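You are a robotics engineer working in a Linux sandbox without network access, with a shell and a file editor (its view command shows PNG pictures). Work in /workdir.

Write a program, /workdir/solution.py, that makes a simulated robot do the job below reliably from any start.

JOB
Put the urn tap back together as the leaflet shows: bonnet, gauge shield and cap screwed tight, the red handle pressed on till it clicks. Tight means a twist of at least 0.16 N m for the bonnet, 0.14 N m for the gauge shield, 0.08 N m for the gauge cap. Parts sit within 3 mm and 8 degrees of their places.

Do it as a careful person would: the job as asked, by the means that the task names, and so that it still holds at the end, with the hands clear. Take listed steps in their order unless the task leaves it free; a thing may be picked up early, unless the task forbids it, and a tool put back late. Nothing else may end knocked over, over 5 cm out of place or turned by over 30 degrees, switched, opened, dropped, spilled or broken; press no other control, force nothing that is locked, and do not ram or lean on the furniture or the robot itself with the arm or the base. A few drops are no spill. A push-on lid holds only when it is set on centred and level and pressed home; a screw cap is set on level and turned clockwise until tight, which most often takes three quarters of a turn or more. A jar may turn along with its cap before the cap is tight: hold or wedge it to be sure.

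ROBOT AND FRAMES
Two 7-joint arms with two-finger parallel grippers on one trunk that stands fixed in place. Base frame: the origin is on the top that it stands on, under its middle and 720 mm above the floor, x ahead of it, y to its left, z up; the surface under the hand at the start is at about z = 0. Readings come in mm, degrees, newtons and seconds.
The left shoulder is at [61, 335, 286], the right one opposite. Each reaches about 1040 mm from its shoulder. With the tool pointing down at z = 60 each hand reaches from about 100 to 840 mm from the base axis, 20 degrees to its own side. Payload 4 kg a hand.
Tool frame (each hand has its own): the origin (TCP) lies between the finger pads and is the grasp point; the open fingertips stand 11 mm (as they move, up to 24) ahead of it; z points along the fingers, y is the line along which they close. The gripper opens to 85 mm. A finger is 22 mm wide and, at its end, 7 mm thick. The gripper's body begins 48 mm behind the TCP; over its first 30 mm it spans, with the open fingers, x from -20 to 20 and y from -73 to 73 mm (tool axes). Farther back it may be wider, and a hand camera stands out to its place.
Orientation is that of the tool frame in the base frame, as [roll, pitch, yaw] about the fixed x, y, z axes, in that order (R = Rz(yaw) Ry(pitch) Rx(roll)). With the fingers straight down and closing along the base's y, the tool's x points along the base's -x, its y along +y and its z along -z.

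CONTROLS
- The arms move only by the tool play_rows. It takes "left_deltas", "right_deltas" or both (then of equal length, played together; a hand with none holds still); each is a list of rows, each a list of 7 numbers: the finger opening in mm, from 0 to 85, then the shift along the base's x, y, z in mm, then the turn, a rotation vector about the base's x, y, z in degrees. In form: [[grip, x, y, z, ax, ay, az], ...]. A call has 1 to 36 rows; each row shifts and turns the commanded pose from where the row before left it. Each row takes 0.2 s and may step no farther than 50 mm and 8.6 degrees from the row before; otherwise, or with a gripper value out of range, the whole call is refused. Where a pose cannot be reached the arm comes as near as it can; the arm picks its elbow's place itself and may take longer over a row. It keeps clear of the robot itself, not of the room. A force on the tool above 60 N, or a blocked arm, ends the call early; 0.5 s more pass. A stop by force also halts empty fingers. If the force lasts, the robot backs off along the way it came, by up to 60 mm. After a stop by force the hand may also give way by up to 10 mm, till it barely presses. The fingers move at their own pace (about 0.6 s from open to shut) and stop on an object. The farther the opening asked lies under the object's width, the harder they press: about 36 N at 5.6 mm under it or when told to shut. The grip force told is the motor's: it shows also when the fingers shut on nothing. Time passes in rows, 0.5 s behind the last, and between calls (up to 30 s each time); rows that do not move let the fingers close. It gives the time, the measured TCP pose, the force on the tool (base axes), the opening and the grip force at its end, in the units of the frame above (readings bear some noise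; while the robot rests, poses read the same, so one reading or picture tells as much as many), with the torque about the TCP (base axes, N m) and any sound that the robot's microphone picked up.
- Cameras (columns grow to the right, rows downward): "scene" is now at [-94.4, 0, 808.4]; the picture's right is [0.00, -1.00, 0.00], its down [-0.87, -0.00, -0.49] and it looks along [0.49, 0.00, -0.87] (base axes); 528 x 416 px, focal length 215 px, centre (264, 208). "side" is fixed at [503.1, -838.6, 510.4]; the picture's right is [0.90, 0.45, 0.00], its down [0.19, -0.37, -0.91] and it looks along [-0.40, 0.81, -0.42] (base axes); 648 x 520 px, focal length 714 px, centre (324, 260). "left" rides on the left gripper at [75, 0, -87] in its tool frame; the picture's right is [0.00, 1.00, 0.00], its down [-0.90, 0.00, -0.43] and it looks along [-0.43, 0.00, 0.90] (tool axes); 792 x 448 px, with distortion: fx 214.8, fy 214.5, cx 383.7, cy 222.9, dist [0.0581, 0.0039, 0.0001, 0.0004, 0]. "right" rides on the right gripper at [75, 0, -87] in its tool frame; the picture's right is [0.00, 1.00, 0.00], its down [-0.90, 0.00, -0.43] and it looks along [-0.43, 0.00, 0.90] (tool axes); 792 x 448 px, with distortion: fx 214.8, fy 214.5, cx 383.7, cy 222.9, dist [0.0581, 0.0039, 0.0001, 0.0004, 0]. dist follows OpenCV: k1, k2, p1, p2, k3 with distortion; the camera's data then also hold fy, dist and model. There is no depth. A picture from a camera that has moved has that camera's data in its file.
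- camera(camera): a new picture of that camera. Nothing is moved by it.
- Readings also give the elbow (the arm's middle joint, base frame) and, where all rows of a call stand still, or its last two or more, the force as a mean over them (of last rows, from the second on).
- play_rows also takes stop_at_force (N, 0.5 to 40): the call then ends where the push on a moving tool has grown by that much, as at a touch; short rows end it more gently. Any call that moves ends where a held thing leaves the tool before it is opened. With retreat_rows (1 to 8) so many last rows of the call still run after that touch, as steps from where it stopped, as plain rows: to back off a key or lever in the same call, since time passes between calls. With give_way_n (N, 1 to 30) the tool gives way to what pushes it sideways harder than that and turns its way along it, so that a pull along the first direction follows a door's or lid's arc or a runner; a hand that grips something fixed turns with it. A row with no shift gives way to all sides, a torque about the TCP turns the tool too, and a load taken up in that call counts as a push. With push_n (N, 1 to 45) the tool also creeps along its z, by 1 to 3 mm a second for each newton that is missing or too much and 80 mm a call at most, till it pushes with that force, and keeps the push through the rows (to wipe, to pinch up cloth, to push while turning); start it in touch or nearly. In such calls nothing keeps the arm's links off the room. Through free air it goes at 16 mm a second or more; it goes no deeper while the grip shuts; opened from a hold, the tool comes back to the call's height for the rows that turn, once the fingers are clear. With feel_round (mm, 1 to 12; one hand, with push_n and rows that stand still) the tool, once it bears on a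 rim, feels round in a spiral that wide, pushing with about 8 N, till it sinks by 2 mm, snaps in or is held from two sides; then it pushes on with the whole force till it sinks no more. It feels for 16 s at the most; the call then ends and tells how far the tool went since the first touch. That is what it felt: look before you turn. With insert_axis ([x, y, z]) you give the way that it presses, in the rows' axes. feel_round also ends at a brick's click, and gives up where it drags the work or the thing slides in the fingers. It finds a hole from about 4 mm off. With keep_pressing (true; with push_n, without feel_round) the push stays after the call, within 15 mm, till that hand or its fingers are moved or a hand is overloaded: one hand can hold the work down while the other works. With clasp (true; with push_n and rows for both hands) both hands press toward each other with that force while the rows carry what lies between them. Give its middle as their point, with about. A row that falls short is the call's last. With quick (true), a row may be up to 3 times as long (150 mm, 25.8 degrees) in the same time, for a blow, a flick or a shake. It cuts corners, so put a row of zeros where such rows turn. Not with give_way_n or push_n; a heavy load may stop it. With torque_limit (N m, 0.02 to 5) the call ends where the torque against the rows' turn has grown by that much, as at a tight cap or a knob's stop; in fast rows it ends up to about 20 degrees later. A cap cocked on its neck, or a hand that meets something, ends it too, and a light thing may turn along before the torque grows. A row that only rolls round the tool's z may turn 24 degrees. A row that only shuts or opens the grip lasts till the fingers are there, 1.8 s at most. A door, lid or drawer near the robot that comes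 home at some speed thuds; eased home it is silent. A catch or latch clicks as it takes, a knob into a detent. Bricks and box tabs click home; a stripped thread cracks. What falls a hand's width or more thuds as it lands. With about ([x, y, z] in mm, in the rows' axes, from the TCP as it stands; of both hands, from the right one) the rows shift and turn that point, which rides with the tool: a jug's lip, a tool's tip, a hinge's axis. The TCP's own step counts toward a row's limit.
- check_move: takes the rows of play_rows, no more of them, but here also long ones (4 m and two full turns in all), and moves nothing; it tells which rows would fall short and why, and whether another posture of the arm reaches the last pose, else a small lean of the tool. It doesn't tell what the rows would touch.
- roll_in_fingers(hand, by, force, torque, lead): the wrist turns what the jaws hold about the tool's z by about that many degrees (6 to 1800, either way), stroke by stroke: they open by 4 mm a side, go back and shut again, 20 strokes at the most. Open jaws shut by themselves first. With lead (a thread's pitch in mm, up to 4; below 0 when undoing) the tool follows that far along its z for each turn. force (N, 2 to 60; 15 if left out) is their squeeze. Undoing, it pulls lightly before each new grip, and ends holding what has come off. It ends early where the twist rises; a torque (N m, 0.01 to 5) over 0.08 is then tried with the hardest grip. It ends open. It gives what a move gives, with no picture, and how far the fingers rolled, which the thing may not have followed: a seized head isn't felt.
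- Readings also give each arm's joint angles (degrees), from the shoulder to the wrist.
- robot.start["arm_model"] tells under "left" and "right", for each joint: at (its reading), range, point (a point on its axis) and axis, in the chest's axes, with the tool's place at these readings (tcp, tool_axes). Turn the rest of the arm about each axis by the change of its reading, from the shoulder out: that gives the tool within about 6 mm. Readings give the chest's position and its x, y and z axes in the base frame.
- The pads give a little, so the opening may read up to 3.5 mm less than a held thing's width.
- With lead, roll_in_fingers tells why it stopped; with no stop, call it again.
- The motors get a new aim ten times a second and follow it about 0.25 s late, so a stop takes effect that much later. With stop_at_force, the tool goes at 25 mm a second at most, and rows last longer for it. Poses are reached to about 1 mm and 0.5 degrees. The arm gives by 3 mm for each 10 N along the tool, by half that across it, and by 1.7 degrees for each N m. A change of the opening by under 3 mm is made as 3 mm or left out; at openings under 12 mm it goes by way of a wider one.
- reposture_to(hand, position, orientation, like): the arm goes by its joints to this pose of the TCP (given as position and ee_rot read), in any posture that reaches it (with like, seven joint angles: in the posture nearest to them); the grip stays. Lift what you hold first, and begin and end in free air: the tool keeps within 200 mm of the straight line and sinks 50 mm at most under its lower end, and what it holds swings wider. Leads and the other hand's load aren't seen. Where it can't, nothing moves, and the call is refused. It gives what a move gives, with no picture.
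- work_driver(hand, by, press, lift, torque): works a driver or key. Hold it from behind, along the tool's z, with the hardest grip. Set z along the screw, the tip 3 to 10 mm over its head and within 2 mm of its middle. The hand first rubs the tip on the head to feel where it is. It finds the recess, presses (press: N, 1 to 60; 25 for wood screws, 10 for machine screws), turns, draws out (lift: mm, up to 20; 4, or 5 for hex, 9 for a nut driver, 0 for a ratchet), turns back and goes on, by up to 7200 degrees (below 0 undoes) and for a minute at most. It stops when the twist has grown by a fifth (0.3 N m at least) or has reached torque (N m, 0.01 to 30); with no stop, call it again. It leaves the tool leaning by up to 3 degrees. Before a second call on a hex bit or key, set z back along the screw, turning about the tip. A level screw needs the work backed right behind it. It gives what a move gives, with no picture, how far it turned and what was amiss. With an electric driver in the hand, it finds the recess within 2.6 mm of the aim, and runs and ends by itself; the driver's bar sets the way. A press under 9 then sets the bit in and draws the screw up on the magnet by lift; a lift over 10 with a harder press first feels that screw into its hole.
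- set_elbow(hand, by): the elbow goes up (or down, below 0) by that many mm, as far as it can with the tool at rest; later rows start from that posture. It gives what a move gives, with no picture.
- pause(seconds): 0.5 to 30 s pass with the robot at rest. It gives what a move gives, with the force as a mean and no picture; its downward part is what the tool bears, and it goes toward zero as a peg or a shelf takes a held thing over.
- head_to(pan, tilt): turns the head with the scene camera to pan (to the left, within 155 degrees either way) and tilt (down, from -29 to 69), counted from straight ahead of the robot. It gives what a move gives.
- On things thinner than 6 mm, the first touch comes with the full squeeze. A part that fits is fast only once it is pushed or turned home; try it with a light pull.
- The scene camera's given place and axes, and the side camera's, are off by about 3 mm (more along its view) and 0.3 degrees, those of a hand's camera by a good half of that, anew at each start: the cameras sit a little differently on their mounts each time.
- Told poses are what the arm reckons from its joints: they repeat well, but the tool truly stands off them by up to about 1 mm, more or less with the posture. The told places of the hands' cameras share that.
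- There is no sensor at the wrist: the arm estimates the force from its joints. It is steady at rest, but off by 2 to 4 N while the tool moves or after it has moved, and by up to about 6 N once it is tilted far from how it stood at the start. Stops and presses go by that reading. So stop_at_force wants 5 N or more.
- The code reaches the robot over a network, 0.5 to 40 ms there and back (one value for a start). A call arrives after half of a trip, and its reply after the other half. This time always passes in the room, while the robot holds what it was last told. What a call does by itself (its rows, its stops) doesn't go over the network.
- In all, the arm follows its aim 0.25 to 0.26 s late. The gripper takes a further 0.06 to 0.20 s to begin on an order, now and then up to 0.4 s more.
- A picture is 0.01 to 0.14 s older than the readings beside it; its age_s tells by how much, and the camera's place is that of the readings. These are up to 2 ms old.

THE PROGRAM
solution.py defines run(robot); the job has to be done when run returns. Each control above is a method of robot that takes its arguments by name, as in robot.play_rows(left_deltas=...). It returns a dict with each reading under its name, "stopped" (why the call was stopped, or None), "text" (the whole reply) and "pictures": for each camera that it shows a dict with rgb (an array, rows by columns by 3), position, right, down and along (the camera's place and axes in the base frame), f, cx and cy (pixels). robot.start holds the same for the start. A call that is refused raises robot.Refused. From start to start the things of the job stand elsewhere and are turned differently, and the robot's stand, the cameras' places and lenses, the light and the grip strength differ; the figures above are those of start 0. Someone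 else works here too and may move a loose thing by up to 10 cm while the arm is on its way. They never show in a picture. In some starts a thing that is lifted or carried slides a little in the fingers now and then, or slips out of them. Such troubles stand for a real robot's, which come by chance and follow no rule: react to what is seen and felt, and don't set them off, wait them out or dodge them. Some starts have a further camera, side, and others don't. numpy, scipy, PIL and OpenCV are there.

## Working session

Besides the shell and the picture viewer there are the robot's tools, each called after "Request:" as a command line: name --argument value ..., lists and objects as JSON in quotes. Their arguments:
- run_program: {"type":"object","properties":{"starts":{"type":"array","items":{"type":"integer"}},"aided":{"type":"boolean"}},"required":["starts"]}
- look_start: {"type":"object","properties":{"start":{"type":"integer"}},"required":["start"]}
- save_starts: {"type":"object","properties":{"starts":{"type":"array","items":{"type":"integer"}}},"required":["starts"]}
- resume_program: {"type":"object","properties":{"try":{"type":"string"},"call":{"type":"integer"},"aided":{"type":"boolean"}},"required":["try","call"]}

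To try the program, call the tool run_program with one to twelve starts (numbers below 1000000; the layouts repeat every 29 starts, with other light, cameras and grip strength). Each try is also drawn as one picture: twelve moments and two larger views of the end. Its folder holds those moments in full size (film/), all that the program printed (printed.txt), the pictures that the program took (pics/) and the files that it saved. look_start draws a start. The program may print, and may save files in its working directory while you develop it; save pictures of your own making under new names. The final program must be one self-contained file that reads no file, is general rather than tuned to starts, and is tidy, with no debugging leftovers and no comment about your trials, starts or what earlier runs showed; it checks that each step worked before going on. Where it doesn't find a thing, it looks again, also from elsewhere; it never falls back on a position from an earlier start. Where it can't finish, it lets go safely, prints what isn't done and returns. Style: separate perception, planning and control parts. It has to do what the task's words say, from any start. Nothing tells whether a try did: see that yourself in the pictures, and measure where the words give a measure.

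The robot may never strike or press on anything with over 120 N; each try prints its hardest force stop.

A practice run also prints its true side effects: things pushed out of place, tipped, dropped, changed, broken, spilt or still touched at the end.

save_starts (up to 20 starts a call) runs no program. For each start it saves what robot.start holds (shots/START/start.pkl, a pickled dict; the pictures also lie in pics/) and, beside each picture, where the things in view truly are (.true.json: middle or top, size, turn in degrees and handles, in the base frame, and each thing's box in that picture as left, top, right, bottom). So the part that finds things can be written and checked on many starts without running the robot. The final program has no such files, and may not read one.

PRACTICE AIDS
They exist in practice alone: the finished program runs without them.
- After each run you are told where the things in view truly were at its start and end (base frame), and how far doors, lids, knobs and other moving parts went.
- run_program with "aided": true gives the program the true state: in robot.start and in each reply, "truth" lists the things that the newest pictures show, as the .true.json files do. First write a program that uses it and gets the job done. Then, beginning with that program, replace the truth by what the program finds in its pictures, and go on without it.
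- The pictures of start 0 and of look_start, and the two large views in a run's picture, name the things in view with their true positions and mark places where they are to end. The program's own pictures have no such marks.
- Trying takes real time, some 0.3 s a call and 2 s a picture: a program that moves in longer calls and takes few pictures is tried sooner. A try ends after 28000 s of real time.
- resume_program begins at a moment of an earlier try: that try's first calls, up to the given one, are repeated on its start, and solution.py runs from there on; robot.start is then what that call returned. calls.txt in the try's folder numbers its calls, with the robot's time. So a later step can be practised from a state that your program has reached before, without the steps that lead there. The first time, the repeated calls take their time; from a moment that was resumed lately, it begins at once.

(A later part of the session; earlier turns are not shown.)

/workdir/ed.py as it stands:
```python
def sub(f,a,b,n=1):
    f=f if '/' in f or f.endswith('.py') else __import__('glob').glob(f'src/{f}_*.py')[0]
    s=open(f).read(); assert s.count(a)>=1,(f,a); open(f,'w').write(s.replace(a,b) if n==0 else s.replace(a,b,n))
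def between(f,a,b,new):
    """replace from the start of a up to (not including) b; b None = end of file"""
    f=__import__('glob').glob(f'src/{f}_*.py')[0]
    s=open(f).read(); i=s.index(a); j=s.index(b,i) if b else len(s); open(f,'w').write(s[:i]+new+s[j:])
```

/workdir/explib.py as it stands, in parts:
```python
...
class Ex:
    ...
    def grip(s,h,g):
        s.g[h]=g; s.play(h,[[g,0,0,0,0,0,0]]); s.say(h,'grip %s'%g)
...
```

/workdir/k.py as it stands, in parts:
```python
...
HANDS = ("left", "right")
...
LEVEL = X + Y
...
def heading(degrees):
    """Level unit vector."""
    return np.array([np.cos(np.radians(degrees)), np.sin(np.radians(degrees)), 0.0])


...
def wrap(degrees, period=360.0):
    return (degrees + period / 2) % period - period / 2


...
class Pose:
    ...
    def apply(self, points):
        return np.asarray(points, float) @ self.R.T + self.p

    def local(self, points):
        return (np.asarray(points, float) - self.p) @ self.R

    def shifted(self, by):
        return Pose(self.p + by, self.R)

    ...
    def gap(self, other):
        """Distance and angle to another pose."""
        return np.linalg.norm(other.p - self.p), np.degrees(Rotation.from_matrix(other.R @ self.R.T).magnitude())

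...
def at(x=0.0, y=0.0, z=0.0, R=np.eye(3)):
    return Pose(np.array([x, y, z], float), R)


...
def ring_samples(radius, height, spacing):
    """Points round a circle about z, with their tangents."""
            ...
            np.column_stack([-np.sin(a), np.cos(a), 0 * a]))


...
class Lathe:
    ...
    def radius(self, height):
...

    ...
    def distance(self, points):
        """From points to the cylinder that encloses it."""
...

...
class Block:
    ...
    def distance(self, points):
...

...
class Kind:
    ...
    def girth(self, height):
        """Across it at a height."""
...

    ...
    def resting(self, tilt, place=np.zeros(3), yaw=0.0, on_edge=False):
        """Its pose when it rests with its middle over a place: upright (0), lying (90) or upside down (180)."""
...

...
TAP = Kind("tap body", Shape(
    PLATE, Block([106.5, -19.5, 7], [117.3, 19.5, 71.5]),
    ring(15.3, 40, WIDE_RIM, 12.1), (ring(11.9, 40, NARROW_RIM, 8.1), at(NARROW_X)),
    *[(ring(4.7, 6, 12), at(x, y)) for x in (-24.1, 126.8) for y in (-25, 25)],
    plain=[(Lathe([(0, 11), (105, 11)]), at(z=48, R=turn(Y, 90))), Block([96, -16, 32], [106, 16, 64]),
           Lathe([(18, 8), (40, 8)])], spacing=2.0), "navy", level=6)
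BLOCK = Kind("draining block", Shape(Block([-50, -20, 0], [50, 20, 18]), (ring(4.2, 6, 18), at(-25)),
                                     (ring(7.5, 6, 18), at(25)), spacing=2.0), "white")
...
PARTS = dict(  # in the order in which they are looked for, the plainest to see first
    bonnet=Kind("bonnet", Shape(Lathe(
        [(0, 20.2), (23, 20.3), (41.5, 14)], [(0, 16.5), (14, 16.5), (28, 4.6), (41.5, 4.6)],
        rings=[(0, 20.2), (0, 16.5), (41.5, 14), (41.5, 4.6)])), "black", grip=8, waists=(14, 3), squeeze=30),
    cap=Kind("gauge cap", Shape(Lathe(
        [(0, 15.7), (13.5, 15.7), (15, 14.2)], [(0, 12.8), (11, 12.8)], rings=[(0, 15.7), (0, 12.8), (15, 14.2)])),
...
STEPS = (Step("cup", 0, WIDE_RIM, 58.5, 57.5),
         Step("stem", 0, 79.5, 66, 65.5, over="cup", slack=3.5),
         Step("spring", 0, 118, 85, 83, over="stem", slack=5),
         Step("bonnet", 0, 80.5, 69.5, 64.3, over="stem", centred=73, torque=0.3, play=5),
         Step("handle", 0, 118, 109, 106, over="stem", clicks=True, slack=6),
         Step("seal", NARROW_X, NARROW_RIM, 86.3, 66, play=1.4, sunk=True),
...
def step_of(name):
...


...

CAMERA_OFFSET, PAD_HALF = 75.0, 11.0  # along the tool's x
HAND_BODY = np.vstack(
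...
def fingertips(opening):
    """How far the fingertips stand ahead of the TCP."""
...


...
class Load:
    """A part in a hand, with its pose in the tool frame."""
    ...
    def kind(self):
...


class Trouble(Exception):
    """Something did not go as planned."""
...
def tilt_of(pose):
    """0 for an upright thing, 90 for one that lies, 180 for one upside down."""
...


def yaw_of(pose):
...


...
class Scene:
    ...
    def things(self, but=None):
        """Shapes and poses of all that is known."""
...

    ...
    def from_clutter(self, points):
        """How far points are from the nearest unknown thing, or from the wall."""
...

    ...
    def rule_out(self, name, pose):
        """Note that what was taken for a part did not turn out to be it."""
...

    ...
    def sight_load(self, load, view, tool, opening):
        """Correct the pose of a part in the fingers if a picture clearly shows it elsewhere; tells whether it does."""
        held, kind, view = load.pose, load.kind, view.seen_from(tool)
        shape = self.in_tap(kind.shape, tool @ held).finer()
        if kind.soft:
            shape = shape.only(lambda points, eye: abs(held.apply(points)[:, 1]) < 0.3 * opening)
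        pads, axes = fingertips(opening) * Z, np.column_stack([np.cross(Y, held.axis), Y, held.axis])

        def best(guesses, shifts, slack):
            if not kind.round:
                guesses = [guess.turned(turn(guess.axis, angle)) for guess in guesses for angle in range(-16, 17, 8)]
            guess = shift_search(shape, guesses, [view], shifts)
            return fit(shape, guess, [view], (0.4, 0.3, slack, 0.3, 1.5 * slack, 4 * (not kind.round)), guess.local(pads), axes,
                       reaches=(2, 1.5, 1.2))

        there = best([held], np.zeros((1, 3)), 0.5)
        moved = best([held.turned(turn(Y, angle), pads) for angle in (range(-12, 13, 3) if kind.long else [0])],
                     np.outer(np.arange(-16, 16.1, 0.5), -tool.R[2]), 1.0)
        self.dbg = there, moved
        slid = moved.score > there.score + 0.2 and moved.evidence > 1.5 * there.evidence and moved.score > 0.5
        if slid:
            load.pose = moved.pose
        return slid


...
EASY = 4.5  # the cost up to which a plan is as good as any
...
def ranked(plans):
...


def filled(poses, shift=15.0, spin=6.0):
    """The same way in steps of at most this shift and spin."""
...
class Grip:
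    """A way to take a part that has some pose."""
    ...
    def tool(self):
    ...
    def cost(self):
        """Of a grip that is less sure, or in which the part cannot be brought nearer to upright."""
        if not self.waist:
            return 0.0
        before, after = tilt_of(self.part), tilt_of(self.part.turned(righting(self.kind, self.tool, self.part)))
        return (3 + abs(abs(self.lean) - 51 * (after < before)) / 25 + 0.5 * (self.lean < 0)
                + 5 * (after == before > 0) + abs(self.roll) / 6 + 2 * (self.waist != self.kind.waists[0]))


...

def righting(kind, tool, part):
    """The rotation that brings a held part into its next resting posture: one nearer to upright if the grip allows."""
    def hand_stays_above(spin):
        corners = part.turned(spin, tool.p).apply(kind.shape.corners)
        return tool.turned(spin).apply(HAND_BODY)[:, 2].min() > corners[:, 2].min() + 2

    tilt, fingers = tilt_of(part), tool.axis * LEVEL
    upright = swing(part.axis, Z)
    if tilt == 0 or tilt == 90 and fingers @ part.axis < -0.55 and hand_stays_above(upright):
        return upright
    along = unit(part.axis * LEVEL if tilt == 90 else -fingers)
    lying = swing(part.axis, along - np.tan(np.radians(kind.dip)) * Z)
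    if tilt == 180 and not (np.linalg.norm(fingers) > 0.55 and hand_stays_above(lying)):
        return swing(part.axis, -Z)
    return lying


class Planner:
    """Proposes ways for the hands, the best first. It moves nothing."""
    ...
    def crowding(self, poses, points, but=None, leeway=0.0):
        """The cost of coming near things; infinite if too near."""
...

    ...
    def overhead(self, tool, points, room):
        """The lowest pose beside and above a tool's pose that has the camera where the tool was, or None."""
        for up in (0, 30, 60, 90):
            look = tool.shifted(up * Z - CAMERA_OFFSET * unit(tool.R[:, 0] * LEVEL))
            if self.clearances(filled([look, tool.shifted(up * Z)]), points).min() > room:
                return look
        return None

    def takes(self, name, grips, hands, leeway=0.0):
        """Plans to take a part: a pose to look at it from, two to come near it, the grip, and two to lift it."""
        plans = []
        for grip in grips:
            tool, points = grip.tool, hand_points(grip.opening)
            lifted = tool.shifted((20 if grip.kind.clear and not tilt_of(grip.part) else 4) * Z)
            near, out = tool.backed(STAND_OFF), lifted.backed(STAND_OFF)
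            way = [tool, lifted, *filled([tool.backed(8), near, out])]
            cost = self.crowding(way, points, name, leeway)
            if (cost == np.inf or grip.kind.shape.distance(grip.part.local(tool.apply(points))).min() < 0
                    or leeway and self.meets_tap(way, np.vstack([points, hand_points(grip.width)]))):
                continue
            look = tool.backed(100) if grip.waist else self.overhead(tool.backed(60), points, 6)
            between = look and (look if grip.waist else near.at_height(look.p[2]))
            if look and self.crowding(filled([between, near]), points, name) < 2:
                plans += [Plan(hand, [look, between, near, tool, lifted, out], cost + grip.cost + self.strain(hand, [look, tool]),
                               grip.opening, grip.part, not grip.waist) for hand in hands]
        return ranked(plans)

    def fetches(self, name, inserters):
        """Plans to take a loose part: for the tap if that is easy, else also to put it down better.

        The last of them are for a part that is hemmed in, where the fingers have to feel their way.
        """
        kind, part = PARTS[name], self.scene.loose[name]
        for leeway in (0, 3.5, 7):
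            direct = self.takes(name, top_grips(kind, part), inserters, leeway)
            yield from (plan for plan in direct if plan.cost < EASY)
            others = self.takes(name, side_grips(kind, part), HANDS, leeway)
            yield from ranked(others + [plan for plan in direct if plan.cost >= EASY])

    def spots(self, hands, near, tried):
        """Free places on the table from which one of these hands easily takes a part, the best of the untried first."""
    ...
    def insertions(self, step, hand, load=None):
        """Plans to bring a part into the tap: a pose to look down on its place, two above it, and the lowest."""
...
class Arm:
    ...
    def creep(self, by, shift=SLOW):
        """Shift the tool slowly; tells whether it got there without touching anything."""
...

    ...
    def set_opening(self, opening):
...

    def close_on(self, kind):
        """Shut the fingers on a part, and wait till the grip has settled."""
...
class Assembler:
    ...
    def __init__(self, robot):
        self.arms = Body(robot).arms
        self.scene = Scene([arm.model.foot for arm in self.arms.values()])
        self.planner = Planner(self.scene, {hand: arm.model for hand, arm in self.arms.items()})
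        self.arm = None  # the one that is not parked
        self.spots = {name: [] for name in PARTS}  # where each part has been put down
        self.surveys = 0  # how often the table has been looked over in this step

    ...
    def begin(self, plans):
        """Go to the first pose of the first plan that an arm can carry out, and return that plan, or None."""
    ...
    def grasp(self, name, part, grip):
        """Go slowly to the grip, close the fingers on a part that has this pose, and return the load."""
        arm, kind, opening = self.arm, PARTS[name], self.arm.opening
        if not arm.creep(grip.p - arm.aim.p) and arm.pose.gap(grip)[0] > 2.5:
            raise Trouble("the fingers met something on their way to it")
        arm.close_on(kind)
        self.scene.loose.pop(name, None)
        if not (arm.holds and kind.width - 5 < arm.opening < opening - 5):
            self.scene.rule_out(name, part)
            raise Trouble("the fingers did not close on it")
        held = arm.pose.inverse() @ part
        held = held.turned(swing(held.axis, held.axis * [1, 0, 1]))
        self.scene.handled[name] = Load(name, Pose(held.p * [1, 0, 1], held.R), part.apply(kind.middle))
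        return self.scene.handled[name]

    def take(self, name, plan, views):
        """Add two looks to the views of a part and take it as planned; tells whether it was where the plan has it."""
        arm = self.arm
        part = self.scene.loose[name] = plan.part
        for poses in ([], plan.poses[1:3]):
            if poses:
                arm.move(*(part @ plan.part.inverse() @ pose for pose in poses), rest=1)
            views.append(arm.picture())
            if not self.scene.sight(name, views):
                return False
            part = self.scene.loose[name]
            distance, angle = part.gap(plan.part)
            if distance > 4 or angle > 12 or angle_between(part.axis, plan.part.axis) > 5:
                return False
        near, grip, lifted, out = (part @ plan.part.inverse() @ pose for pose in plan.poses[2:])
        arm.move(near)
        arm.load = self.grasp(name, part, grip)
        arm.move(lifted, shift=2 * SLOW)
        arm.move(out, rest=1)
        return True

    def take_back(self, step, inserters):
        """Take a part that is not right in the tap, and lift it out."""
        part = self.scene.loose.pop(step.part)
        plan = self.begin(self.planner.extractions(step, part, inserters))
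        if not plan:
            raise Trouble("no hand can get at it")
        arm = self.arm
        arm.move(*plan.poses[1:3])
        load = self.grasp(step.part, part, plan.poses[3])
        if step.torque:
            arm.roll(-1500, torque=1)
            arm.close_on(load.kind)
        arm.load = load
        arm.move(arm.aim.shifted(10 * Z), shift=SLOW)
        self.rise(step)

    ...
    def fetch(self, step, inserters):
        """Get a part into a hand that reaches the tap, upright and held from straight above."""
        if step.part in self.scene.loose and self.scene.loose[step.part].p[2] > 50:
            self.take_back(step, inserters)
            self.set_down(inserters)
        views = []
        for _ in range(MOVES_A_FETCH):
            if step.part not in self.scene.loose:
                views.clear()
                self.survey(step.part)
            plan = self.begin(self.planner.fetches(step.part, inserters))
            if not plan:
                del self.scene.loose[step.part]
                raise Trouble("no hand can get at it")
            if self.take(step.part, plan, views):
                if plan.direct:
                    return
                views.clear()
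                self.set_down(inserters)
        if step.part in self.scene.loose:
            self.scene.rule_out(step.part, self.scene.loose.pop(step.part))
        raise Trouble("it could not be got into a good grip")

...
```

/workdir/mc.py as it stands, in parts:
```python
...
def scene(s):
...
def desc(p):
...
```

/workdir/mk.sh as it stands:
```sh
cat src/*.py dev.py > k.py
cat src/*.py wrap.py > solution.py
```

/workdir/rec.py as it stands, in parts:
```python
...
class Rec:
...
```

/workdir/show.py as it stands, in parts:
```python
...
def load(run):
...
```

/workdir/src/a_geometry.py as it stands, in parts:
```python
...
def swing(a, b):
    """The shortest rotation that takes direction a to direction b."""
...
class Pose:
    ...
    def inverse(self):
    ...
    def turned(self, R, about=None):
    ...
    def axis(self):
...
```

View /workdir/v/a.png

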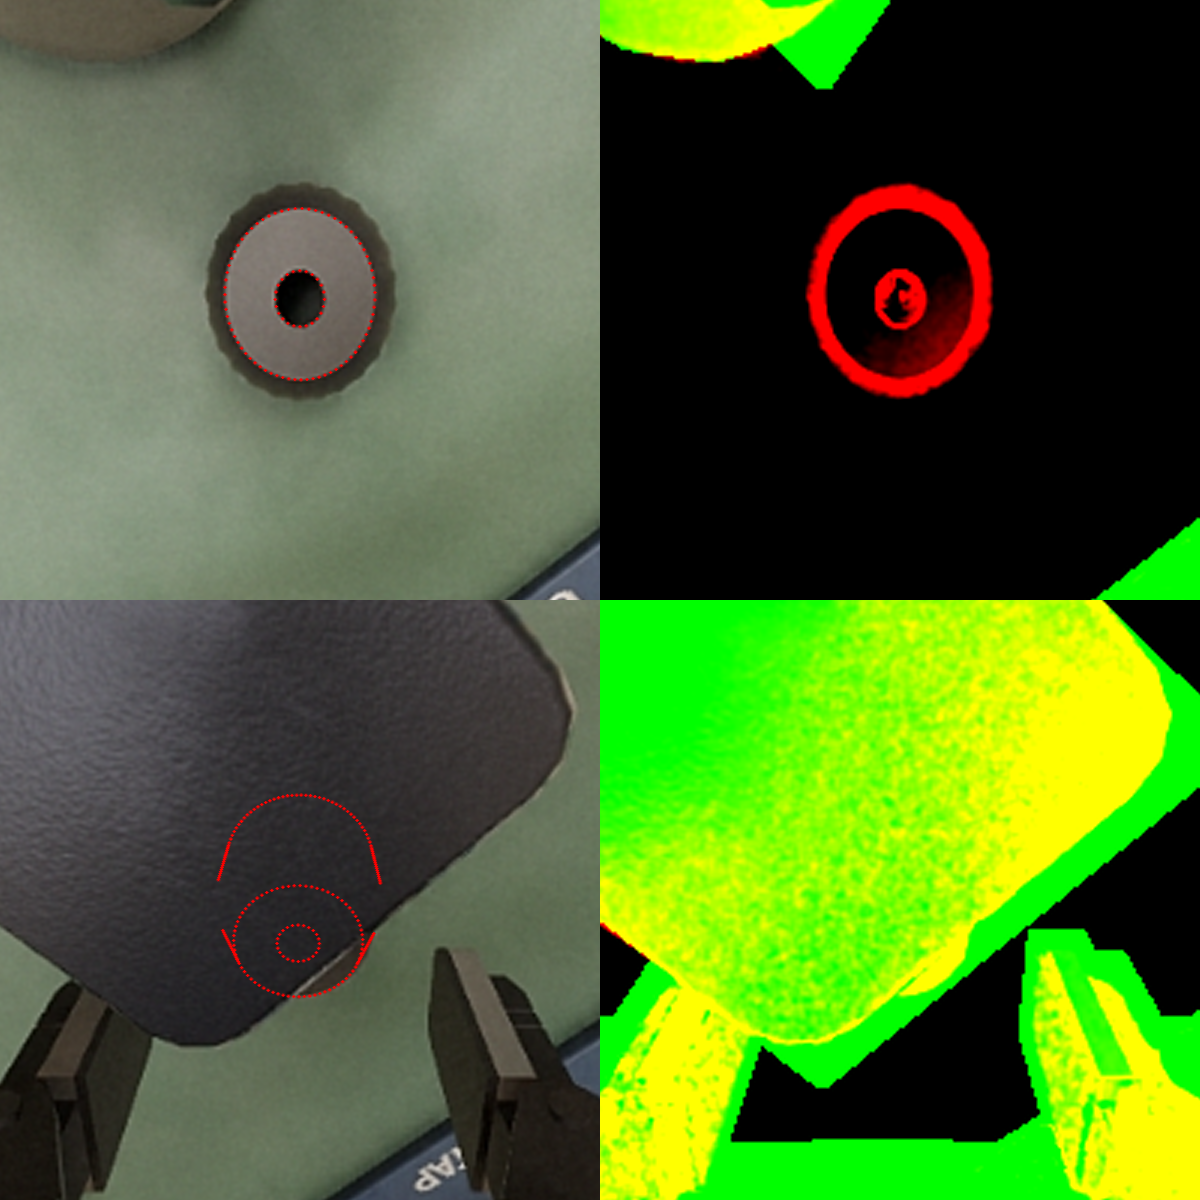

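View /workdir/v/b.png

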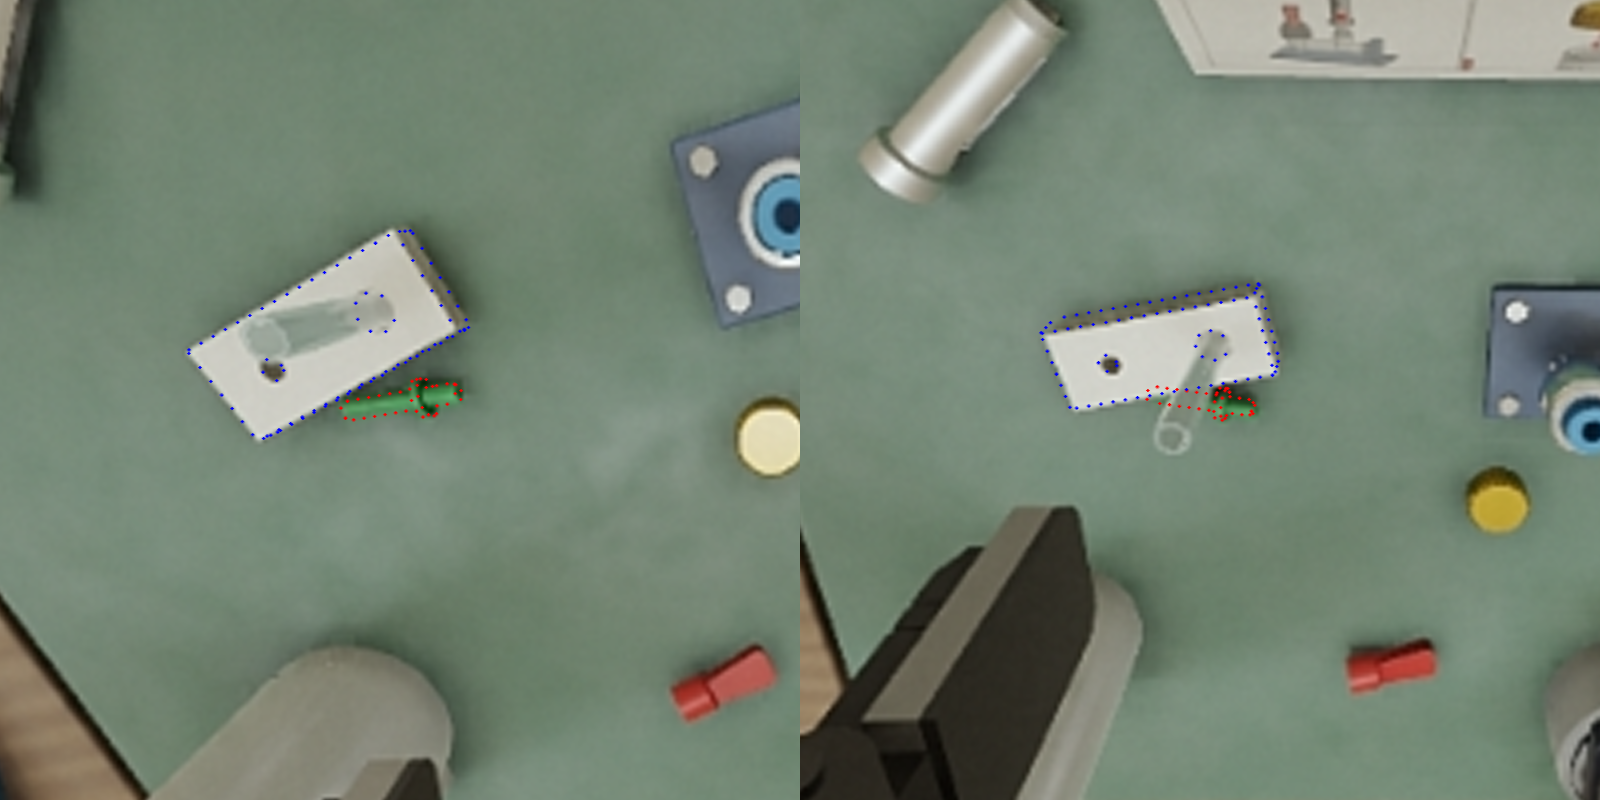

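```bash
cd /workdir && cat mc.py; cat src/m_arm.py
```

```text
from k import *
from tab2 import truth
import t22
A=t22.A; taps=pickle.load(open('v/taps.pkl','rb')); base=t22.scene(7)
def scene(s):
    T,O=truth(s); sc=Scene([A[h].foot for h in HANDS])
    sc.tap=t22.scene(24).tap if s==24 else Pose(*taps[s])
    L=np.array(T['leaflet']['centre']); 
    if L[1]<-500: L=sc.tap.p+[223,-48,0]
    x,y=GROUND[::2,::2,0],GROUND[::2,::2,1]
    h=np.where((abs(x-L[0])<110)&(abs(y-L[1])<215),np.clip(1.8*(x-L[0]+104),45,270),0)
    off=sc.tap.p[:2]-[230,-11]
    h=np.maximum(h,45*((x-off[0]>190)&(x-off[0]<400)&(y-off[1]<-375))); h=np.maximum(h,45*((x<330)&(y-off[1]>430)&(x>30)&(s!=24)))
    sc.clutter=distance_grid(h); sc.wall=L[0]+250
    sc.free=(np.kron(h,np.ones((2,2)))==0)[:GROUND.shape[0],:GROUND.shape[1]]&(GROUND[...,0]>-40)&(GROUND[...,1]<400)
    for n,k in PARTS.items():
        c=np.array(T[n]['centre'],float)
        if n=='tube':
            R=turn(Z,T[n]['yaw']); sc.block=Pose(c*LEVEL-R@[25,0,0],R); sc.loose[n]=sc.block@TUBE_IN_BLOCK
        else: sc.loose[n]=k.resting(90*(T[n]['tilt']>45),np.array(c)*LEVEL,T[n]['yaw']-90)
    return sc
def desc(p):
    g=p.poses[3] if len(p.poses)>3 else p.poses[1]; pol=A[p.hand].polar(g)
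    return '%s c%.1f w%.0f d%.0f tw%.0f l%.0f r%.0f'%(p.hand[0],p.cost,pol[0],pol[1],pol[5],angle_between(g.axis,-Z),57*g.R[2,1])
def dry(sc,verbose=False,only=None):
    P=Planner(sc,A); outs=[]
    for step in STEPS:
        n=step.part; k=PARTS[n]; bad=False
        if not only or n in only:
          I={h:P.insertions(step,h) for h in HANDS}; ins=[h for h in HANDS if I[h]]
          out=n+' %s ins:'%sc.loose[n].apply(k.middle)[:2].round()+''.join(h[0] for h in ins); bad=not ins
          for it in range(4):
            D=list(islice(P.fetches(n,ins),1))
            if not D: out+=' | NONE'; bad=True; break
            p=D[0]; out+=(' | direct ' if p.direct else ' | take ')+desc(p); bad|=p.cost>(4.5 if p.direct else 12)
            if p.direct: break
            load=Load(n,p.poses[3].inverse()@p.part); del sc.loose[n]
            q=next(P.set_downs(p.hand,p.poses[5],load,p.opening-14,ins),None)
            if not q: out+=' NO SETDOWN'; bad=True; break
            out+=' down %s t%d'%(q.part.p[:2].round(),tilt_of(q.part)); sc.loose[n]=q.part
          if bad or verbose: outs.append(out)
        sc.loose.pop(n,None); sc.fitted[n]=sc.tap@at(step.x,0,step.home)
    return outs
if __name__=='__main__':
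    for s in map(int,sys.argv[1:]):
        t=time.time()
        for o in dry(scene(s)): print(s,o,flush=True)


# ======================================================================================
# Control
# ======================================================================================

ROW_TURN, ROWS_A_CALL = 8.4, 36
FAST, CAREFUL, SLOW, GENTLE = 30.0, 15.0, 3.0, 1.0  # mm a row
TOUCH = 6.0  # N
LINED_UP = 0.35
# Run-up, depth and rows of a press. Rubber under a part gives way to a slow press, but much less to a brisk one.
PRESSES = ((0, 16, 8), (4, 14, 1), (8, 14, 1), (10, 15, 1), (12, 16, 1), (14, 16, 1), (16, 17, 1))


def after_row(pose, row):
    return pose.shifted(row[1:4]).turned(Rotation.from_rotvec(row[4:], degrees=True).as_matrix())


class Body:
    """The robot with its newest readings."""

    def __init__(self, robot):
        self.robot, self.readings = robot, robot.start
        chest = Pose(np.array(robot.start["chest position"], float),
                     Rotation.from_matrix(np.array(robot.start["chest axes"], float).T).as_matrix())
        self.arms = {hand: Arm(self, hand, ArmModel(robot.start["arm_model"][hand], chest)) for hand in HANDS}

    def call(self, control, **arguments):
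        try:
            self.readings = getattr(self.robot, control)(**arguments)
        except self.robot.Refused as refusal:
            raise Trouble(f"{control} was refused: {refusal}") from refusal
        return self.readings


class Arm:
    """One arm with its gripper and camera."""

    def __init__(self, body, hand, model):
        self.body, self.hand, self.model, self.load = body, hand, model, None
        self.aim, self.asked_opening = self.pose, min(self.opening, 85.0)
        self.mount = camera_mount(body.robot.start["pictures"][hand], self.pose)

    def reading(self, name):
        return np.array(self.body.readings[f"{self.hand}_{name}"], float)

    @property
    def pose(self):
        return Pose(self.reading("position"), Rotation.from_euler("xyz", self.reading("ee_rot"), True).as_matrix())

    @property
    def opening(self):
        return float(self.reading("width"))

    @property
    def holds(self):
        """Whether there is something between the fingers."""
        return self.reading("grasp_force") > 0.7 and self.opening > 3

    @property
    def joints(self):
        return self.reading("joint angles")

    @property
    def twist(self):
        """Roughly how far the wrist is wound."""
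        return -self.model.side * self.joints[6]

    def picture(self):
        """The hand camera's view, less what the fingers and the arms stand in front of."""
        tool = self.pose
        hulls = [tool.apply(block.corners) for block in finger_blocks(self.opening)]
        hulls += [hull for arm in self.body.arms.values() for hull in arm.model.links(arm.joints)]
        return View(self.body.robot.camera(camera=self.hand)["pictures"][self.hand], tool @ self.mount).cover(hulls)

    def rows(self, poses):
        """Rows that lead the commanded pose to one pose each; the robot takes them in tenths."""
        rows, aim = [], self.aim
        for pose in poses:
            step = [*(pose.p - aim.p), *Rotation.from_matrix(pose.R @ aim.R.T).as_rotvec(degrees=True)]
            rows.append([self.asked_opening, *np.round(step, 1).tolist()])
            aim = after_row(aim, rows[-1])
        return rows

    def steps(self, poses, shift, spin=ROW_TURN):
        return filled([self.aim, *poses], shift, spin)[1:]

    def reaches(self, poses):
        """Whether the robot says that it can take the tool through these poses."""
        try:
            reply = self.body.robot.check_move(**{f"{self.hand}_deltas": self.rows(self.steps(poses, 4000, 90))})
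        except self.body.robot.Refused:
            return False
        return "every row is in reach" in reply["text"]

    def check_load(self):
        """Note where the load is, and make sure that it is still held."""
        if self.load:
            self.load.last_place = self.pose.apply(self.load.pose.apply(self.load.kind.middle))
            if not self.holds:
                self.load = None
                raise Trouble("it has slipped out of the fingers")

    def play(self, poses, **options):
        """Lead the tool through poses, one a row; tells why it was stopped, if so."""
        false_alarms = 0
        while poses:
            rows = self.rows(poses[:ROWS_A_CALL])
            reply = self.body.call("play_rows", **{f"{self.hand}_deltas": rows}, **options)
            stopped = reply["stopped"] or ("short by" in reply["text"] and "a pose is out of reach")
            self.aim = self.pose if stopped else reduce(after_row, rows, self.aim)
            self.check_load()
            if not stopped:
                poses = poses[ROWS_A_CALL:]
            elif "left the tool" in stopped and false_alarms < 3:  # a soft part has given a little
                false_alarms += 1
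                poses = self.steps(poses[np.argmin([sum(self.aim.gap(pose)) for pose in poses]):], FAST + 1)
            else:
                return stopped
        return None

    def move(self, *poses, shift=CAREFUL, rest=0):
        """Go through poses in free air."""
        for tries, rest in enumerate((rest, 5, 5)):
            if stopped := self.play(self.steps(poses[-1:] if tries else poses, shift) + [poses[-1]] * rest):
                raise Trouble(stopped)
            distance, angle = self.pose.gap(poses[-1])
            if distance < 3 and angle < 2:
                return
            if np.linalg.norm(self.reading("wrist_force")) > 2 * TOUCH:
                break
            if tries:  # nothing holds it, so the commanded pose has strayed from the aim
                self.aim = self.pose
        self.creep(self.pose.p - self.aim.p)
        raise Trouble("the hand is held back on its way")

    def creep(self, by, shift=SLOW):
        """Shift the tool slowly; tells whether it got there without touching anything."""
        return not self.play(self.steps([self.aim.shifted(by)], shift), stop_at_force=TOUCH)

    def line_up(self, goal, point):
        """Bring a point of the tool down to a place, so that it keeps its line when it goes on down.

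        A joint that reverses jumps a little, so the last steps have to be straight ones.
        """
        for _ in range(4):
            self.move(self.aim.shifted(goal + 9 * Z - self.pose.apply(point)), shift=2 * SLOW)
            straight = 0
            for height in np.arange(7.5, -1, -1.5):
                off = goal + height * Z - self.pose.apply(point)
                straight = (straight + 1) * (np.linalg.norm(off * LEVEL) < LINED_UP)
                if not self.creep(off * (Z if straight else Z + 0.6 * LEVEL)):
                    return False
            if straight and level_distance(goal, self.pose.apply(point)) < 1.3 * LINED_UP:
                break
        return True

    def set_opening(self, opening):
        self.asked_opening = float(min(opening, 85.0))
        self.play([self.aim])

    def close_on(self, kind):
        """Shut the fingers on a part, and wait till the grip has settled."""
        self.set_opening(kind.squeeze)
        self.play([self.aim] * 4)

    def let_go(self, opening):
        self.load = None
        self.set_opening(opening)

    def feel_in(self):
        """Push lightly and feel round till the load sinks into its place."""
        self.play([self.aim] * 3, push_n=10, feel_round=3)
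        self.aim = self.pose

    def press_till_click(self):
        """Press with the shut fingertips on what is under them, more briskly each time; tells whether it clicked."""
        self.set_opening(0)
        above = self.aim
        self.creep(-22 * Z)
        touch = self.aim
        for run_up, depth, rows in PRESSES:
            self.move(touch.shifted(run_up * Z), shift=2 * SLOW)
            start, end = self.aim, touch.shifted(-depth * Z)
            stopped = self.play([start.toward(end, (row + 1) / rows) for row in range(rows)] + [end] * 2)
            clicked = any(word in str(self.body.readings.get("heard", "")) for word in ("snap", "click"))
            if clicked or stopped:
                break
        self.move(above, shift=2 * SLOW)
        return clicked

    def roll(self, degrees, torque):
        """Turn what is between the fingers along a thread; tells whether that torque was reached, and after what turn."""
        self.load = None
        reply = self.body.call("roll_in_fingers", hand=self.hand, by=degrees, force=30, torque=torque, lead=2)
        self.aim, self.asked_opening = self.pose, self.opening
        return "torque" in (reply["stopped"] or ""), abs(reply.get("fingers rolled", degrees))

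    def usual_posture(self, pose):
        return self.model.solve(pose.p[None], pose.R[None])[0][0]

    def raise_elbow(self):
        """Lift the elbow if it has sunk far under its usual height."""
        usual, present = self.model.forward([self.usual_posture(self.aim), self.joints])[0][:, 3, 2]
        if present < min(usual - 100, 430):
            self.body.call("set_elbow", hand=self.hand, by=float(usual - present - 60))
            self.aim = self.pose

    def reposture(self, pose):
        """Go by the joints to a pose, and into the usual posture for it; tells whether the robot found a way."""
        for _ in range(6):
            with suppress(Trouble):
                self.body.call("reposture_to", hand=self.hand, position=pose.p.tolist(), like=self.usual_posture(pose).tolist(),
                               orientation=Rotation.from_matrix(pose.R).as_euler("xyz", degrees=True).tolist())
                self.aim = self.pose
                return True
        return False
```

```bash
cd /workdir && cat > mc2.py <<'E'
from mc import *
def drops(s,n,count,rng):
    sc=scene(s)
    for step in STEPS:
        if step.part==n: break
        sc.loose.pop(step.part); sc.fitted[step.part]=sc.tap@at(step.x,0,step.home)
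    k=PARTS[n]; home=sc.loose.pop(n).p*LEVEL; out=[]
    pts=np.vstack([k.shape.corners]+[ring_samples(k.shape.pieces[0][0].radius(h),h,3)[0] for h in np.arange(1,k.shape.pieces[0][0].outline[-1,0],6)])
    while len(out)<count:
        c=(home,sc.tap.apply(step.x*X)*LEVEL)[rng.integers(2)]+heading(rng.uniform(0,360))*rng.uniform(0,130)
        yaw=rng.uniform(0,360); pose=k.resting(90 if n not in('cap',) and (k.long or rng.random()<0.7) else (0,180)[rng.integers(2)*(not k.two_ended)],c,yaw)
        if sc.room(pose.apply(pts)).min()<0: continue
        if tilt_of(pose)==90 and n not in ('handle',):
          for _ in range(int(rng.uniform(0,40))):
            q=pose.shifted(heading(yaw+90))
            if sc.room(q.apply(pts)).min()<0: break
            pose=q
        out.append((pose,sc.room(pose.apply(pts)).min()))
    return sc,out
if __name__=='__main__':
  for n in sys.argv[1:]:
    rng=np.random.default_rng(1); bad=[]; tot=0; t=time.time()
    for s in (0,3,5,8,12,14,19,21,25,27):
        sc,D=drops(s,n,5,rng); P=Planner(sc,A); step=step_of(n)
        ins=[h for h in HANDS if P.insertions(step,h)]
        for pose,room in D:
            sc.loose[n]=pose; tot+=1
            p=next(P.fetches(n,ins),None)
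            if not p:
                m=pose.apply(PARTS[n].middle)
                near=min([(sh.distance(q.local(pose.apply(PARTS[n].shape.corners))).min(),next((k.label for k in [TAP,BLOCK,*PARTS.values()] if k.shape is sh),'fixed')) for sh,q in sc.things(n)]+[(sc.from_clutter(pose.apply(PARTS[n].shape.corners)).min(),'clutter')])
                bad.append('L%d t%d %s %.0f tap%s y%.0f'%(s,tilt_of(pose),near[1][:7],near[0],sc.tap.local(m)[:2].round(),wrap(yaw_of(pose)-yaw_of(sc.tap))))
    print(n,len(bad),'/',tot,'%.0fs'%(time.time()-t),bad,flush=True)
E
(python mc2.py cup stem spring bonnet handle > o1.txt &  python mc2.py seal tube shield cap > o2.txt; wait); cat o1.txt o2.txt
```

```text
Still running in the background as job /tmp/bash_jobs.1000/db7e91795085 (pid 8074).
```

```bash
cd /workdir && cat o1.txt o2.txt
```

```text
cup 4 / 50 173s ['L12 t90 clutter 0 tap[13. 85.] y9', 'L14 t90 clutter 0 tap[250.  99.] y18', 'L19 t90 clutter 0 tap[284. 185.] y113', 'L25 t90 tap bod 0 tap[39. 45.] y-160']
stem 6 / 50 68s ['L5 t90 tap bod 0 tap[104. -49.] y28', 'L8 t90 tap bod 6 tap[-36. -35.] y-30', 'L8 t90 clutter 1 tap[17. 99.] y15', 'L19 t90 tap han 4 tap[-276.   40.] y-35', 'L19 t90 fixed 13 tap[-269. -137.] y147', 'L27 t90 drainin 0 tap[-129.   12.] y112']
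spring 2 / 50 121s ['L8 t90 drainin 1 tap[-81.  -6.] y69', 'L25 t90 fixed 39 tap[  51. -151.] y115']
bonnet 0 / 50 173s []
handle 1 / 50 138s ['L21 t90 clutter 17 tap[16. 68.] y9']
seal 10 / 50 154s ['L0 t90 tap bod 1 tap[ 79. -42.] y15', 'L5 t90 tap bod 18 tap[ 22. -60.] y30', 'L8 t90 clutter 29 tap[12. 73.] y13', 'L12 t90 tap bod 17 tap[-3. 59.] y158', 'L14 t90 tap bod 15 tap[-6. 56.] y-170', 'L19 t90 tap bod 0 tap[20. 41.] y124', 'L21 t90 tap bod 8 tap[82. 49.] y2', 'L25 t90 clutter 7 tap[-20.  94.] y30', 'L27 t90 fixed 30 tap[ 100. -150.] y-26', 'L27 t90 fixed 26 tap[  31. -153.] y24']
tube 2 / 50 214s ['L27 t90 clutter 1 tap[69. 95.] y-8', 'L27 t90 clutter 27 tap[79. 75.] y2']
shield 1 / 50 251s ['L3 t90 clutter 0 tap[64. 86.] y-11']
cap 2 / 50 156s ['L3 t0 clutter 11 tap[64. 84.] y-11', 'L12 t0 clutter 2 tap[80. 80.] y-20']
```

```bash
cd /workdir && cat > fix14.py <<'E'
from ed import *
sub('i','''    @property
    def width(self):
        return self.kind.girth(self.waist) if self.waist else self.kind.width

    @property
    def opening(self):
        return self.width + (9 if self.roll else 14)
''','''    @property
    def slant(self):
        """The angle between the pads and the part's axis: 0 for a grip across it, 90 for one from end to end."""
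        return np.degrees(np.arcsin(min(abs(heading(self.yaw + 90) @ self.part.axis), 1)))

    @property
    def skew(self):
        """How far the closing fingers will turn the part."""
        return min(self.slant, 90 - self.slant)

    @property
    def width(self):
        return self.kind.height if self.slant > 45 else self.kind.girth(self.waist) if self.waist else self.kind.width

    @property
    def opening(self):
        return self.width + (9 if self.roll else 14) + self.skew / 8
''')
sub('i','''        return (3 + abs(abs(self.lean) - 51 * (after < before)) / 25 + 0.5 * (self.lean < 0)
''','''        return (3 + abs(abs(self.lean) - 51 * (after < before)) / 25 + 0.5 * (self.lean < 0) + self.skew / 8
''')
sub('i','''def righting(''','''def spare_grips(kind, part):
    """Less sure grips on a lying part: askew, at its very ends, or from end to end."""
    if tilt_of(part) != 90:
        return []
    across = product((0, 180), (1, *kind.waists, kind.height) if kind.round and kind.long else kind.waists)
    endwise = product((-90, 90), [kind.height / 2] * int(kind.height < 60))
    return [Grip(kind, part, yaw_of(part) + yaw + skew, lean, 0, waist)
            for (yaw, waist), skew, lean in product(chain(across, endwise), (-22, 0, 22), range(-60, 61, 15))]


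def righting(''')
sub('i','''            yield from ranked(others + [plan for plan in direct if plan.cost >= EASY])
''','''            yield from ranked(others + [plan for plan in direct if plan.cost >= EASY])
            yield from self.takes(name, spare_grips(kind, part), HANDS, leeway)
''')
sub('i','''            if look and self.crowding(filled([between, near]), points, name) < 2:
''','''            if look and self.crowding(filled([between, near]), points, name) < 2:
                cost += self.scene.room(np.linspace(near.apply(CAMERA), tool.p, 20), name).min() < 0  # its view is blocked
''')
sub('i','CAMERA_OFFSET * unit','CAMERA[0] * unit')
sub('c','CAMERA_OFFSET, PAD_HALF = 75.0, 11.0  # along the tool\'s x','CAMERA, PAD_HALF = np.array([75.0, 0, -87]), 11.0  # in the tool frame')
between('p','        arm.close_on(kind)\n','    def take(self','''        held = arm.pose.inverse() @ part
        endwise = abs(held.axis[1]) > 0.7
        arm.close_to(kind.height - 4 if endwise else kind.squeeze)
        self.scene.loose.pop(name, None)
        if not (arm.holds and (kind.height if endwise else kind.width) - 5 < arm.opening < opening - 5):
            self.scene.rule_out(name, part)
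            raise Trouble("the fingers did not close on it")
        held = held.turned(swing(held.axis, held.axis * (Y if endwise else X + Z)), fingertips(arm.opening) * Z)
        self.scene.handled[name] = Load(name, held.shifted(-held.apply(kind.middle) * Y), part.apply(kind.middle))
        return self.scene.handled[name]

''')
sub('p','arm.close_on(load.kind)','arm.close_to(load.kind.squeeze)')
sub('m','''    def close_on(self, kind):
        """Shut the fingers on a part, and wait till the grip has settled."""
        self.set_opening(kind.squeeze)''','''    def close_to(self, opening):
        """Shut the fingers on a part, and wait till the grip has settled."""
        self.set_opening(opening)''')
sub('g','''        pads, axes = fingertips(opening) * Z, np.column_stack([np.cross(Y, held.axis), Y, held.axis])
''','''        along = held.axis if abs(held.axis[1]) < 0.7 else Z
        pads, axes = fingertips(opening) * Z, np.column_stack([np.cross(Y, along), Y, along])
''')
E
python fix14.py && sh mk.sh && grep -n "CAMERA_OFFSET\|close_on" src/*.py; grep -n "def turned" -A5 src/a_geometry.py; cat > mc3.py <<'E'
from mc2 import *
import re,ast
for line in open(sys.argv[1]):
    n=line.split()[0]; want=ast.literal_eval(line[line.index('['):])
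    if not want: continue
    rng=np.random.default_rng(1)
    for s in (0,3,5,8,12,14,19,21,25,27):
        sc,D=drops(s,n,5,rng); P=Planner(sc,A); step=step_of(n); k=PARTS[n]
        for pose,room in D:
            key='tap%s y%.0f'%(sc.tap.local(pose.apply(k.middle))[:2].round(),wrap(yaw_of(pose)-yaw_of(sc.tap)))
            w=[w for w in want if key in w]
            if not w: continue
            sc.loose.pop(n,None); ins=[h for h in HANDS if P.insertions(step,h)]
            sc.loose[n]=pose; t=time.time()
            p=next(P.fetches(n,ins),None)
            print(n,w[0],pose.p[:2].round(),'->',p and (desc(p),'slant %.0f'%np.degrees(np.arcsin(abs(p.poses[3].R[:,1]@pose.axis))),'open %.0f'%p.opening),'%.0fs'%(time.time()-t),flush=True)
E
(python mc3.py o1.txt > o3.txt & python mc3.py o2.txt > o4.txt; wait); cat o3.txt o4.txt
python - <<'E'
from rec import *
R=Rec(57,56); sc=pickle.load(open('sc56.pkl','rb')); P=Planner(sc,R.A)
for p in islice(P.fetches('stem',['left']),6):
    g=p.poses[3]; print(p.hand,round(p.cost,1),p.opening,p.part.local(g.apply(fingertips(8)*Z)),g.axis,g.R[:,1]@p.part.axis)
E
```

```text
87:    def turned(self, R, about=None):
88-        about = self.p if about is None else about
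89-        return Pose(about + R @ (self.p - about), R @ self.R)
90-
91-    def toward(self, other, share):
92-        """The pose that far along the straight way to another."""
cup L12 t90 clutter 0 tap[13. 85.] y9 [351.  94.] -> None 10s
cup L14 t90 clutter 0 tap[250.  99.] y18 [ 323. -250.] -> ('l c13.5 w-66 d647 tw-98 l0 r0', 'slant 90', 'open 36') 7s
cup L19 t90 clutter 0 tap[284. 185.] y113 [ 396. -298.] -> None 7s
cup L25 t90 tap bod 0 tap[39. 45.] y-160 [279. -60.] -> None 11s
stem L5 t90 tap bod 0 tap[104. -49.] y28 [170. -15.] -> ('r c14.4 w85 d455 tw32 l30 r0', 'slant 0', 'open 22') 3s
stem L8 t90 tap bod 6 tap[-36. -35.] y-30 [243. 153.] -> ('l c12.1 w-49 d262 tw19 l0 r0', 'slant 83', 'open 67') 3s
stem L8 t90 clutter 1 tap[17. 99.] y15 [357. 102.] -> None 6s
stem L19 t90 tap han 4 tap[-276.   40.] y-35 [281. 288.] -> ('r c8.5 w86 d347 tw-32 l60 r0', 'slant 0', 'open 22') 2s
stem L19 t90 fixed 13 tap[-269. -137.] y147 [ 75. 240.] -> ('r c22.6 w118 d466 tw-84 l60 r0', 'slant 22', 'open 25') 2s
stem L27 t90 drainin 0 tap[-129.   12.] y112 [219. 181.] -> ('r c13.3 w65 d497 tw46 l15 r0', 'slant 83', 'open 67') 2s
spring L8 t90 drainin 1 tap[-81.  -6.] y69 [252. 179.] -> ('r c16.3 w69 d544 tw-22 l0 r0', 'slant 68', 'open 33') 5s
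spring L25 t90 fixed 39 tap[  51. -151.] y115 [ 72. -63.] -> ('l c12.4 w-84 d461 tw18 l15 r0', 'slant 90', 'open 30') 3s
handle L21 t90 clutter 17 tap[16. 68.] y9 [295.  -0.] -> ('l c14.7 w-48 d465 tw-124 l15 r0', 'slant 81', 'open 64') 7s
seal L0 t90 tap bod 1 tap[ 79. -42.] y15 [223. -51.] -> ('l c14.9 w-97 d443 tw-69 l45 r0', 'slant 90', 'open 22') 6s
seal L5 t90 tap bod 18 tap[ 22. -60.] y30 [170.  47.] -> ('r c15.7 w97 d519 tw44 l45 r0', 'slant 22', 'open 31') 3s
seal L8 t90 clutter 29 tap[12. 73.] y13 [337.  86.] -> ('l c14.7 w-33 d421 tw-134 l15 r0', 'slant nan', 'open 22') 5s
seal L12 t90 tap bod 17 tap[-3. 59.] y158 [325.  95.] -> None 8s
seal L14 t90 tap bod 15 tap[-6. 56.] y-170 [287.  -8.] -> None 8s
seal L19 t90 tap bod 0 tap[20. 41.] y124 [260. -32.] -> None 8s
seal L21 t90 tap bod 8 tap[82. 49.] y2 [279. -87.] -> ('r c12.4 w48 d324 tw-46 l0 r0', 'slant 90', 'open 22') 3s
seal L25 t90 clutter 7 tap[-20.  94.] y30 [323.  13.] -> None 6s
seal L27 t90 fixed 30 tap[ 100. -150.] y-26 [ 81. -33.] -> ('l c12.5 w-70 d466 tw43 l30 r0', 'slant 90', 'open 22') 2s
seal L27 t90 fixed 26 tap[  31. -153.] y24 [75. 35.] -> ('r c15.8 w75 d490 tw-30 l30 r0', 'slant 68', 'open 25') 2s
tube L27 t90 clutter 1 tap[69. 95.] y-8 [332.  41.] -> None 13s
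tube L27 t90 clutter 27 tap[79. 75.] y2 [303.  32.] -> None 16s
shield L3 t90 clutter 0 tap[64. 86.] y-11 [324. -31.] -> None 19s
cap L3 t0 clutter 11 tap[64. 84.] y-11 [313. -78.] -> None 10s
cap L12 t0 clutter 2 tap[80. 80.] y-20 [347.  16.] -> None 9s
right 20.2 69.36863408645365 [-8.13  2.89 29.22] [ 0.83  0.25 -0.5 ] -0.9208517908379374
right 19.3 69.36863408645365 [-9.69  0.45 30.14] [ 0.68  0.2  -0.71] -0.9208517908379374
right 19.3 69.36863408645365 [-8.13  2.89 29.22] [ 0.83  0.25 -0.5 ] -0.9208517908379374
right 19.8 69.36863408645365 [-9.69  0.45 30.14] [ 0.68  0.2  -0.71] 0.9208517908379374
left 14.7 22.000000000000004 [-0.    0.62  8.76] [ 0.07  0.7  -0.71] -2.1318647194670064e-16
right 15.8 69.36863408645365 [ 0.   -8.83 27.29] [ 0.  0. -1.] -0.9208517908379374/workdir/mc3.py:16: RuntimeWarning: invalid value encountered in arcsin
  print(n,w[0],pose.p[:2].round(),'->',p and (desc(p),'slant %.0f'%np.degrees(np.arcsin(abs(p.poses[3].R[:,1]@pose.axis))),'open %.0f'%p.opening),'%.0fs'%(time.time()-t),flush=True)
```

```bash
cd /workdir && cat > fix15.py <<'E'
from ed import *
between('i','    across = product((0, 180)','def righting','''    skews = (-22, 0, 22)
    across = product((0, 180), skews, (1, *kind.waists, kind.height) if kind.round and kind.long else kind.waists)
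    endwise = product((-90, 90), (0,) if kind.long else skews, [kind.height / 2] * int(kind.height < 60))
    return [Grip(kind, part, yaw_of(part) + yaw + skew, lean, 0, waist)
            for (yaw, skew, waist), lean in product(chain(across, endwise), range(-60, 61, 15))]


''')
sub('p','''        self.surveys = 0  # how''','''        self.failed_grips = []
        self.surveys = 0  # how''')
sub('p','''        if not arm.creep(grip.p - arm.aim.p) and arm.pose.gap(grip)[0] > 2.5:
''','''        if not arm.creep(grip.p - arm.aim.p) and arm.pose.gap(grip)[0] > 2.5:
            self.failed_grips.append(grip)
''')
sub('p','''            self.scene.rule_out(name, part)
            raise''','''            self.failed_grips.append(grip)
            self.scene.rule_out(name, part)
            raise''')
sub('p','''    def take(self, name''','''    def worth_a_try(self, plan):
        """Whether a plan's grip, or one much like it, has not yet failed twice."""
        return sum(distance < 12 and angle < 25 for distance, angle in map(plan.poses[3].gap, self.failed_grips)) < 2

    def take(self, name''')
sub('p','self.begin(self.planner.fetches(step.part, inserters))','self.begin(filter(self.worth_a_try, self.planner.fetches(step.part, inserters)))')
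E
python fix15.py && sh mk.sh && cat x2.py
```

```text
def _true(name):
    t=_D.truth[_LONG[name]]; k=PARTS[name]
    return k.resting(90*round(t['tilt']/90), np.array(t['centre'],float), t['yaw']-90)
def _drop(job, name, rng, height, leans):
    arm=job.arm; load=arm.load; P=job.planner; pts=hand_points(50,load); plans=[]
    for spot in P.spots(HANDS, arm.aim.p, [])[:12]:
        for lean in leans:
            for yaw in rng.permutation(np.arange(0,360,30)):
                R=tool_down(yaw)@turn(Y,lean); p=Pose(spot+height*Z-R@load.pose.apply(load.kind.middle),R)
                if P.strain(arm.hand,[p,p.backed(50)])<3 and P.clearances([p,p.backed(50)],pts).min()>15 and p.apply(pts)[:,2].min()>10:
                    plans.append(Plan(arm.hand,[p,p.backed(50)],0))
        if len(plans)>5: break
    plan=job.begin(plans)
    if not plan: raise Trouble('no drop')
    arm.let_go(55); arm.move(plan.poses[1],rest=8); arm.picture()
def _run(robot):
    job=Assembler(robot); rng=np.random.default_rng(int(abs(robot.start['left_position'][0])*10))
    for arm in job.arms.values(): job.park(arm)
    job.survey('tube')
    for n in ('cup','spring','seal','cap','bonnet','stem','tube'):
        if n in('stem','tube','spring','seal') and rng.random()<0.4: continue
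        try:
            job.fetch(step_of(n),list(HANDS)); _drop(job,n,rng,rng.uniform(70,130),(int(rng.uniform(55,85)),50,35))
        except Trouble as e:
            print('setup',n,e)
            with suppress(Trouble): job.get_clear(step_of(n))
        job.scene.loose[n]=_true(n)
    job.survey('shield'); _say('SETUP DONE')
    print('setup done',_D.n,' '.join('%s %d'%(n,_D.truth[_LONG[n]]['tilt']) for n in PARTS))
    job.run()
```

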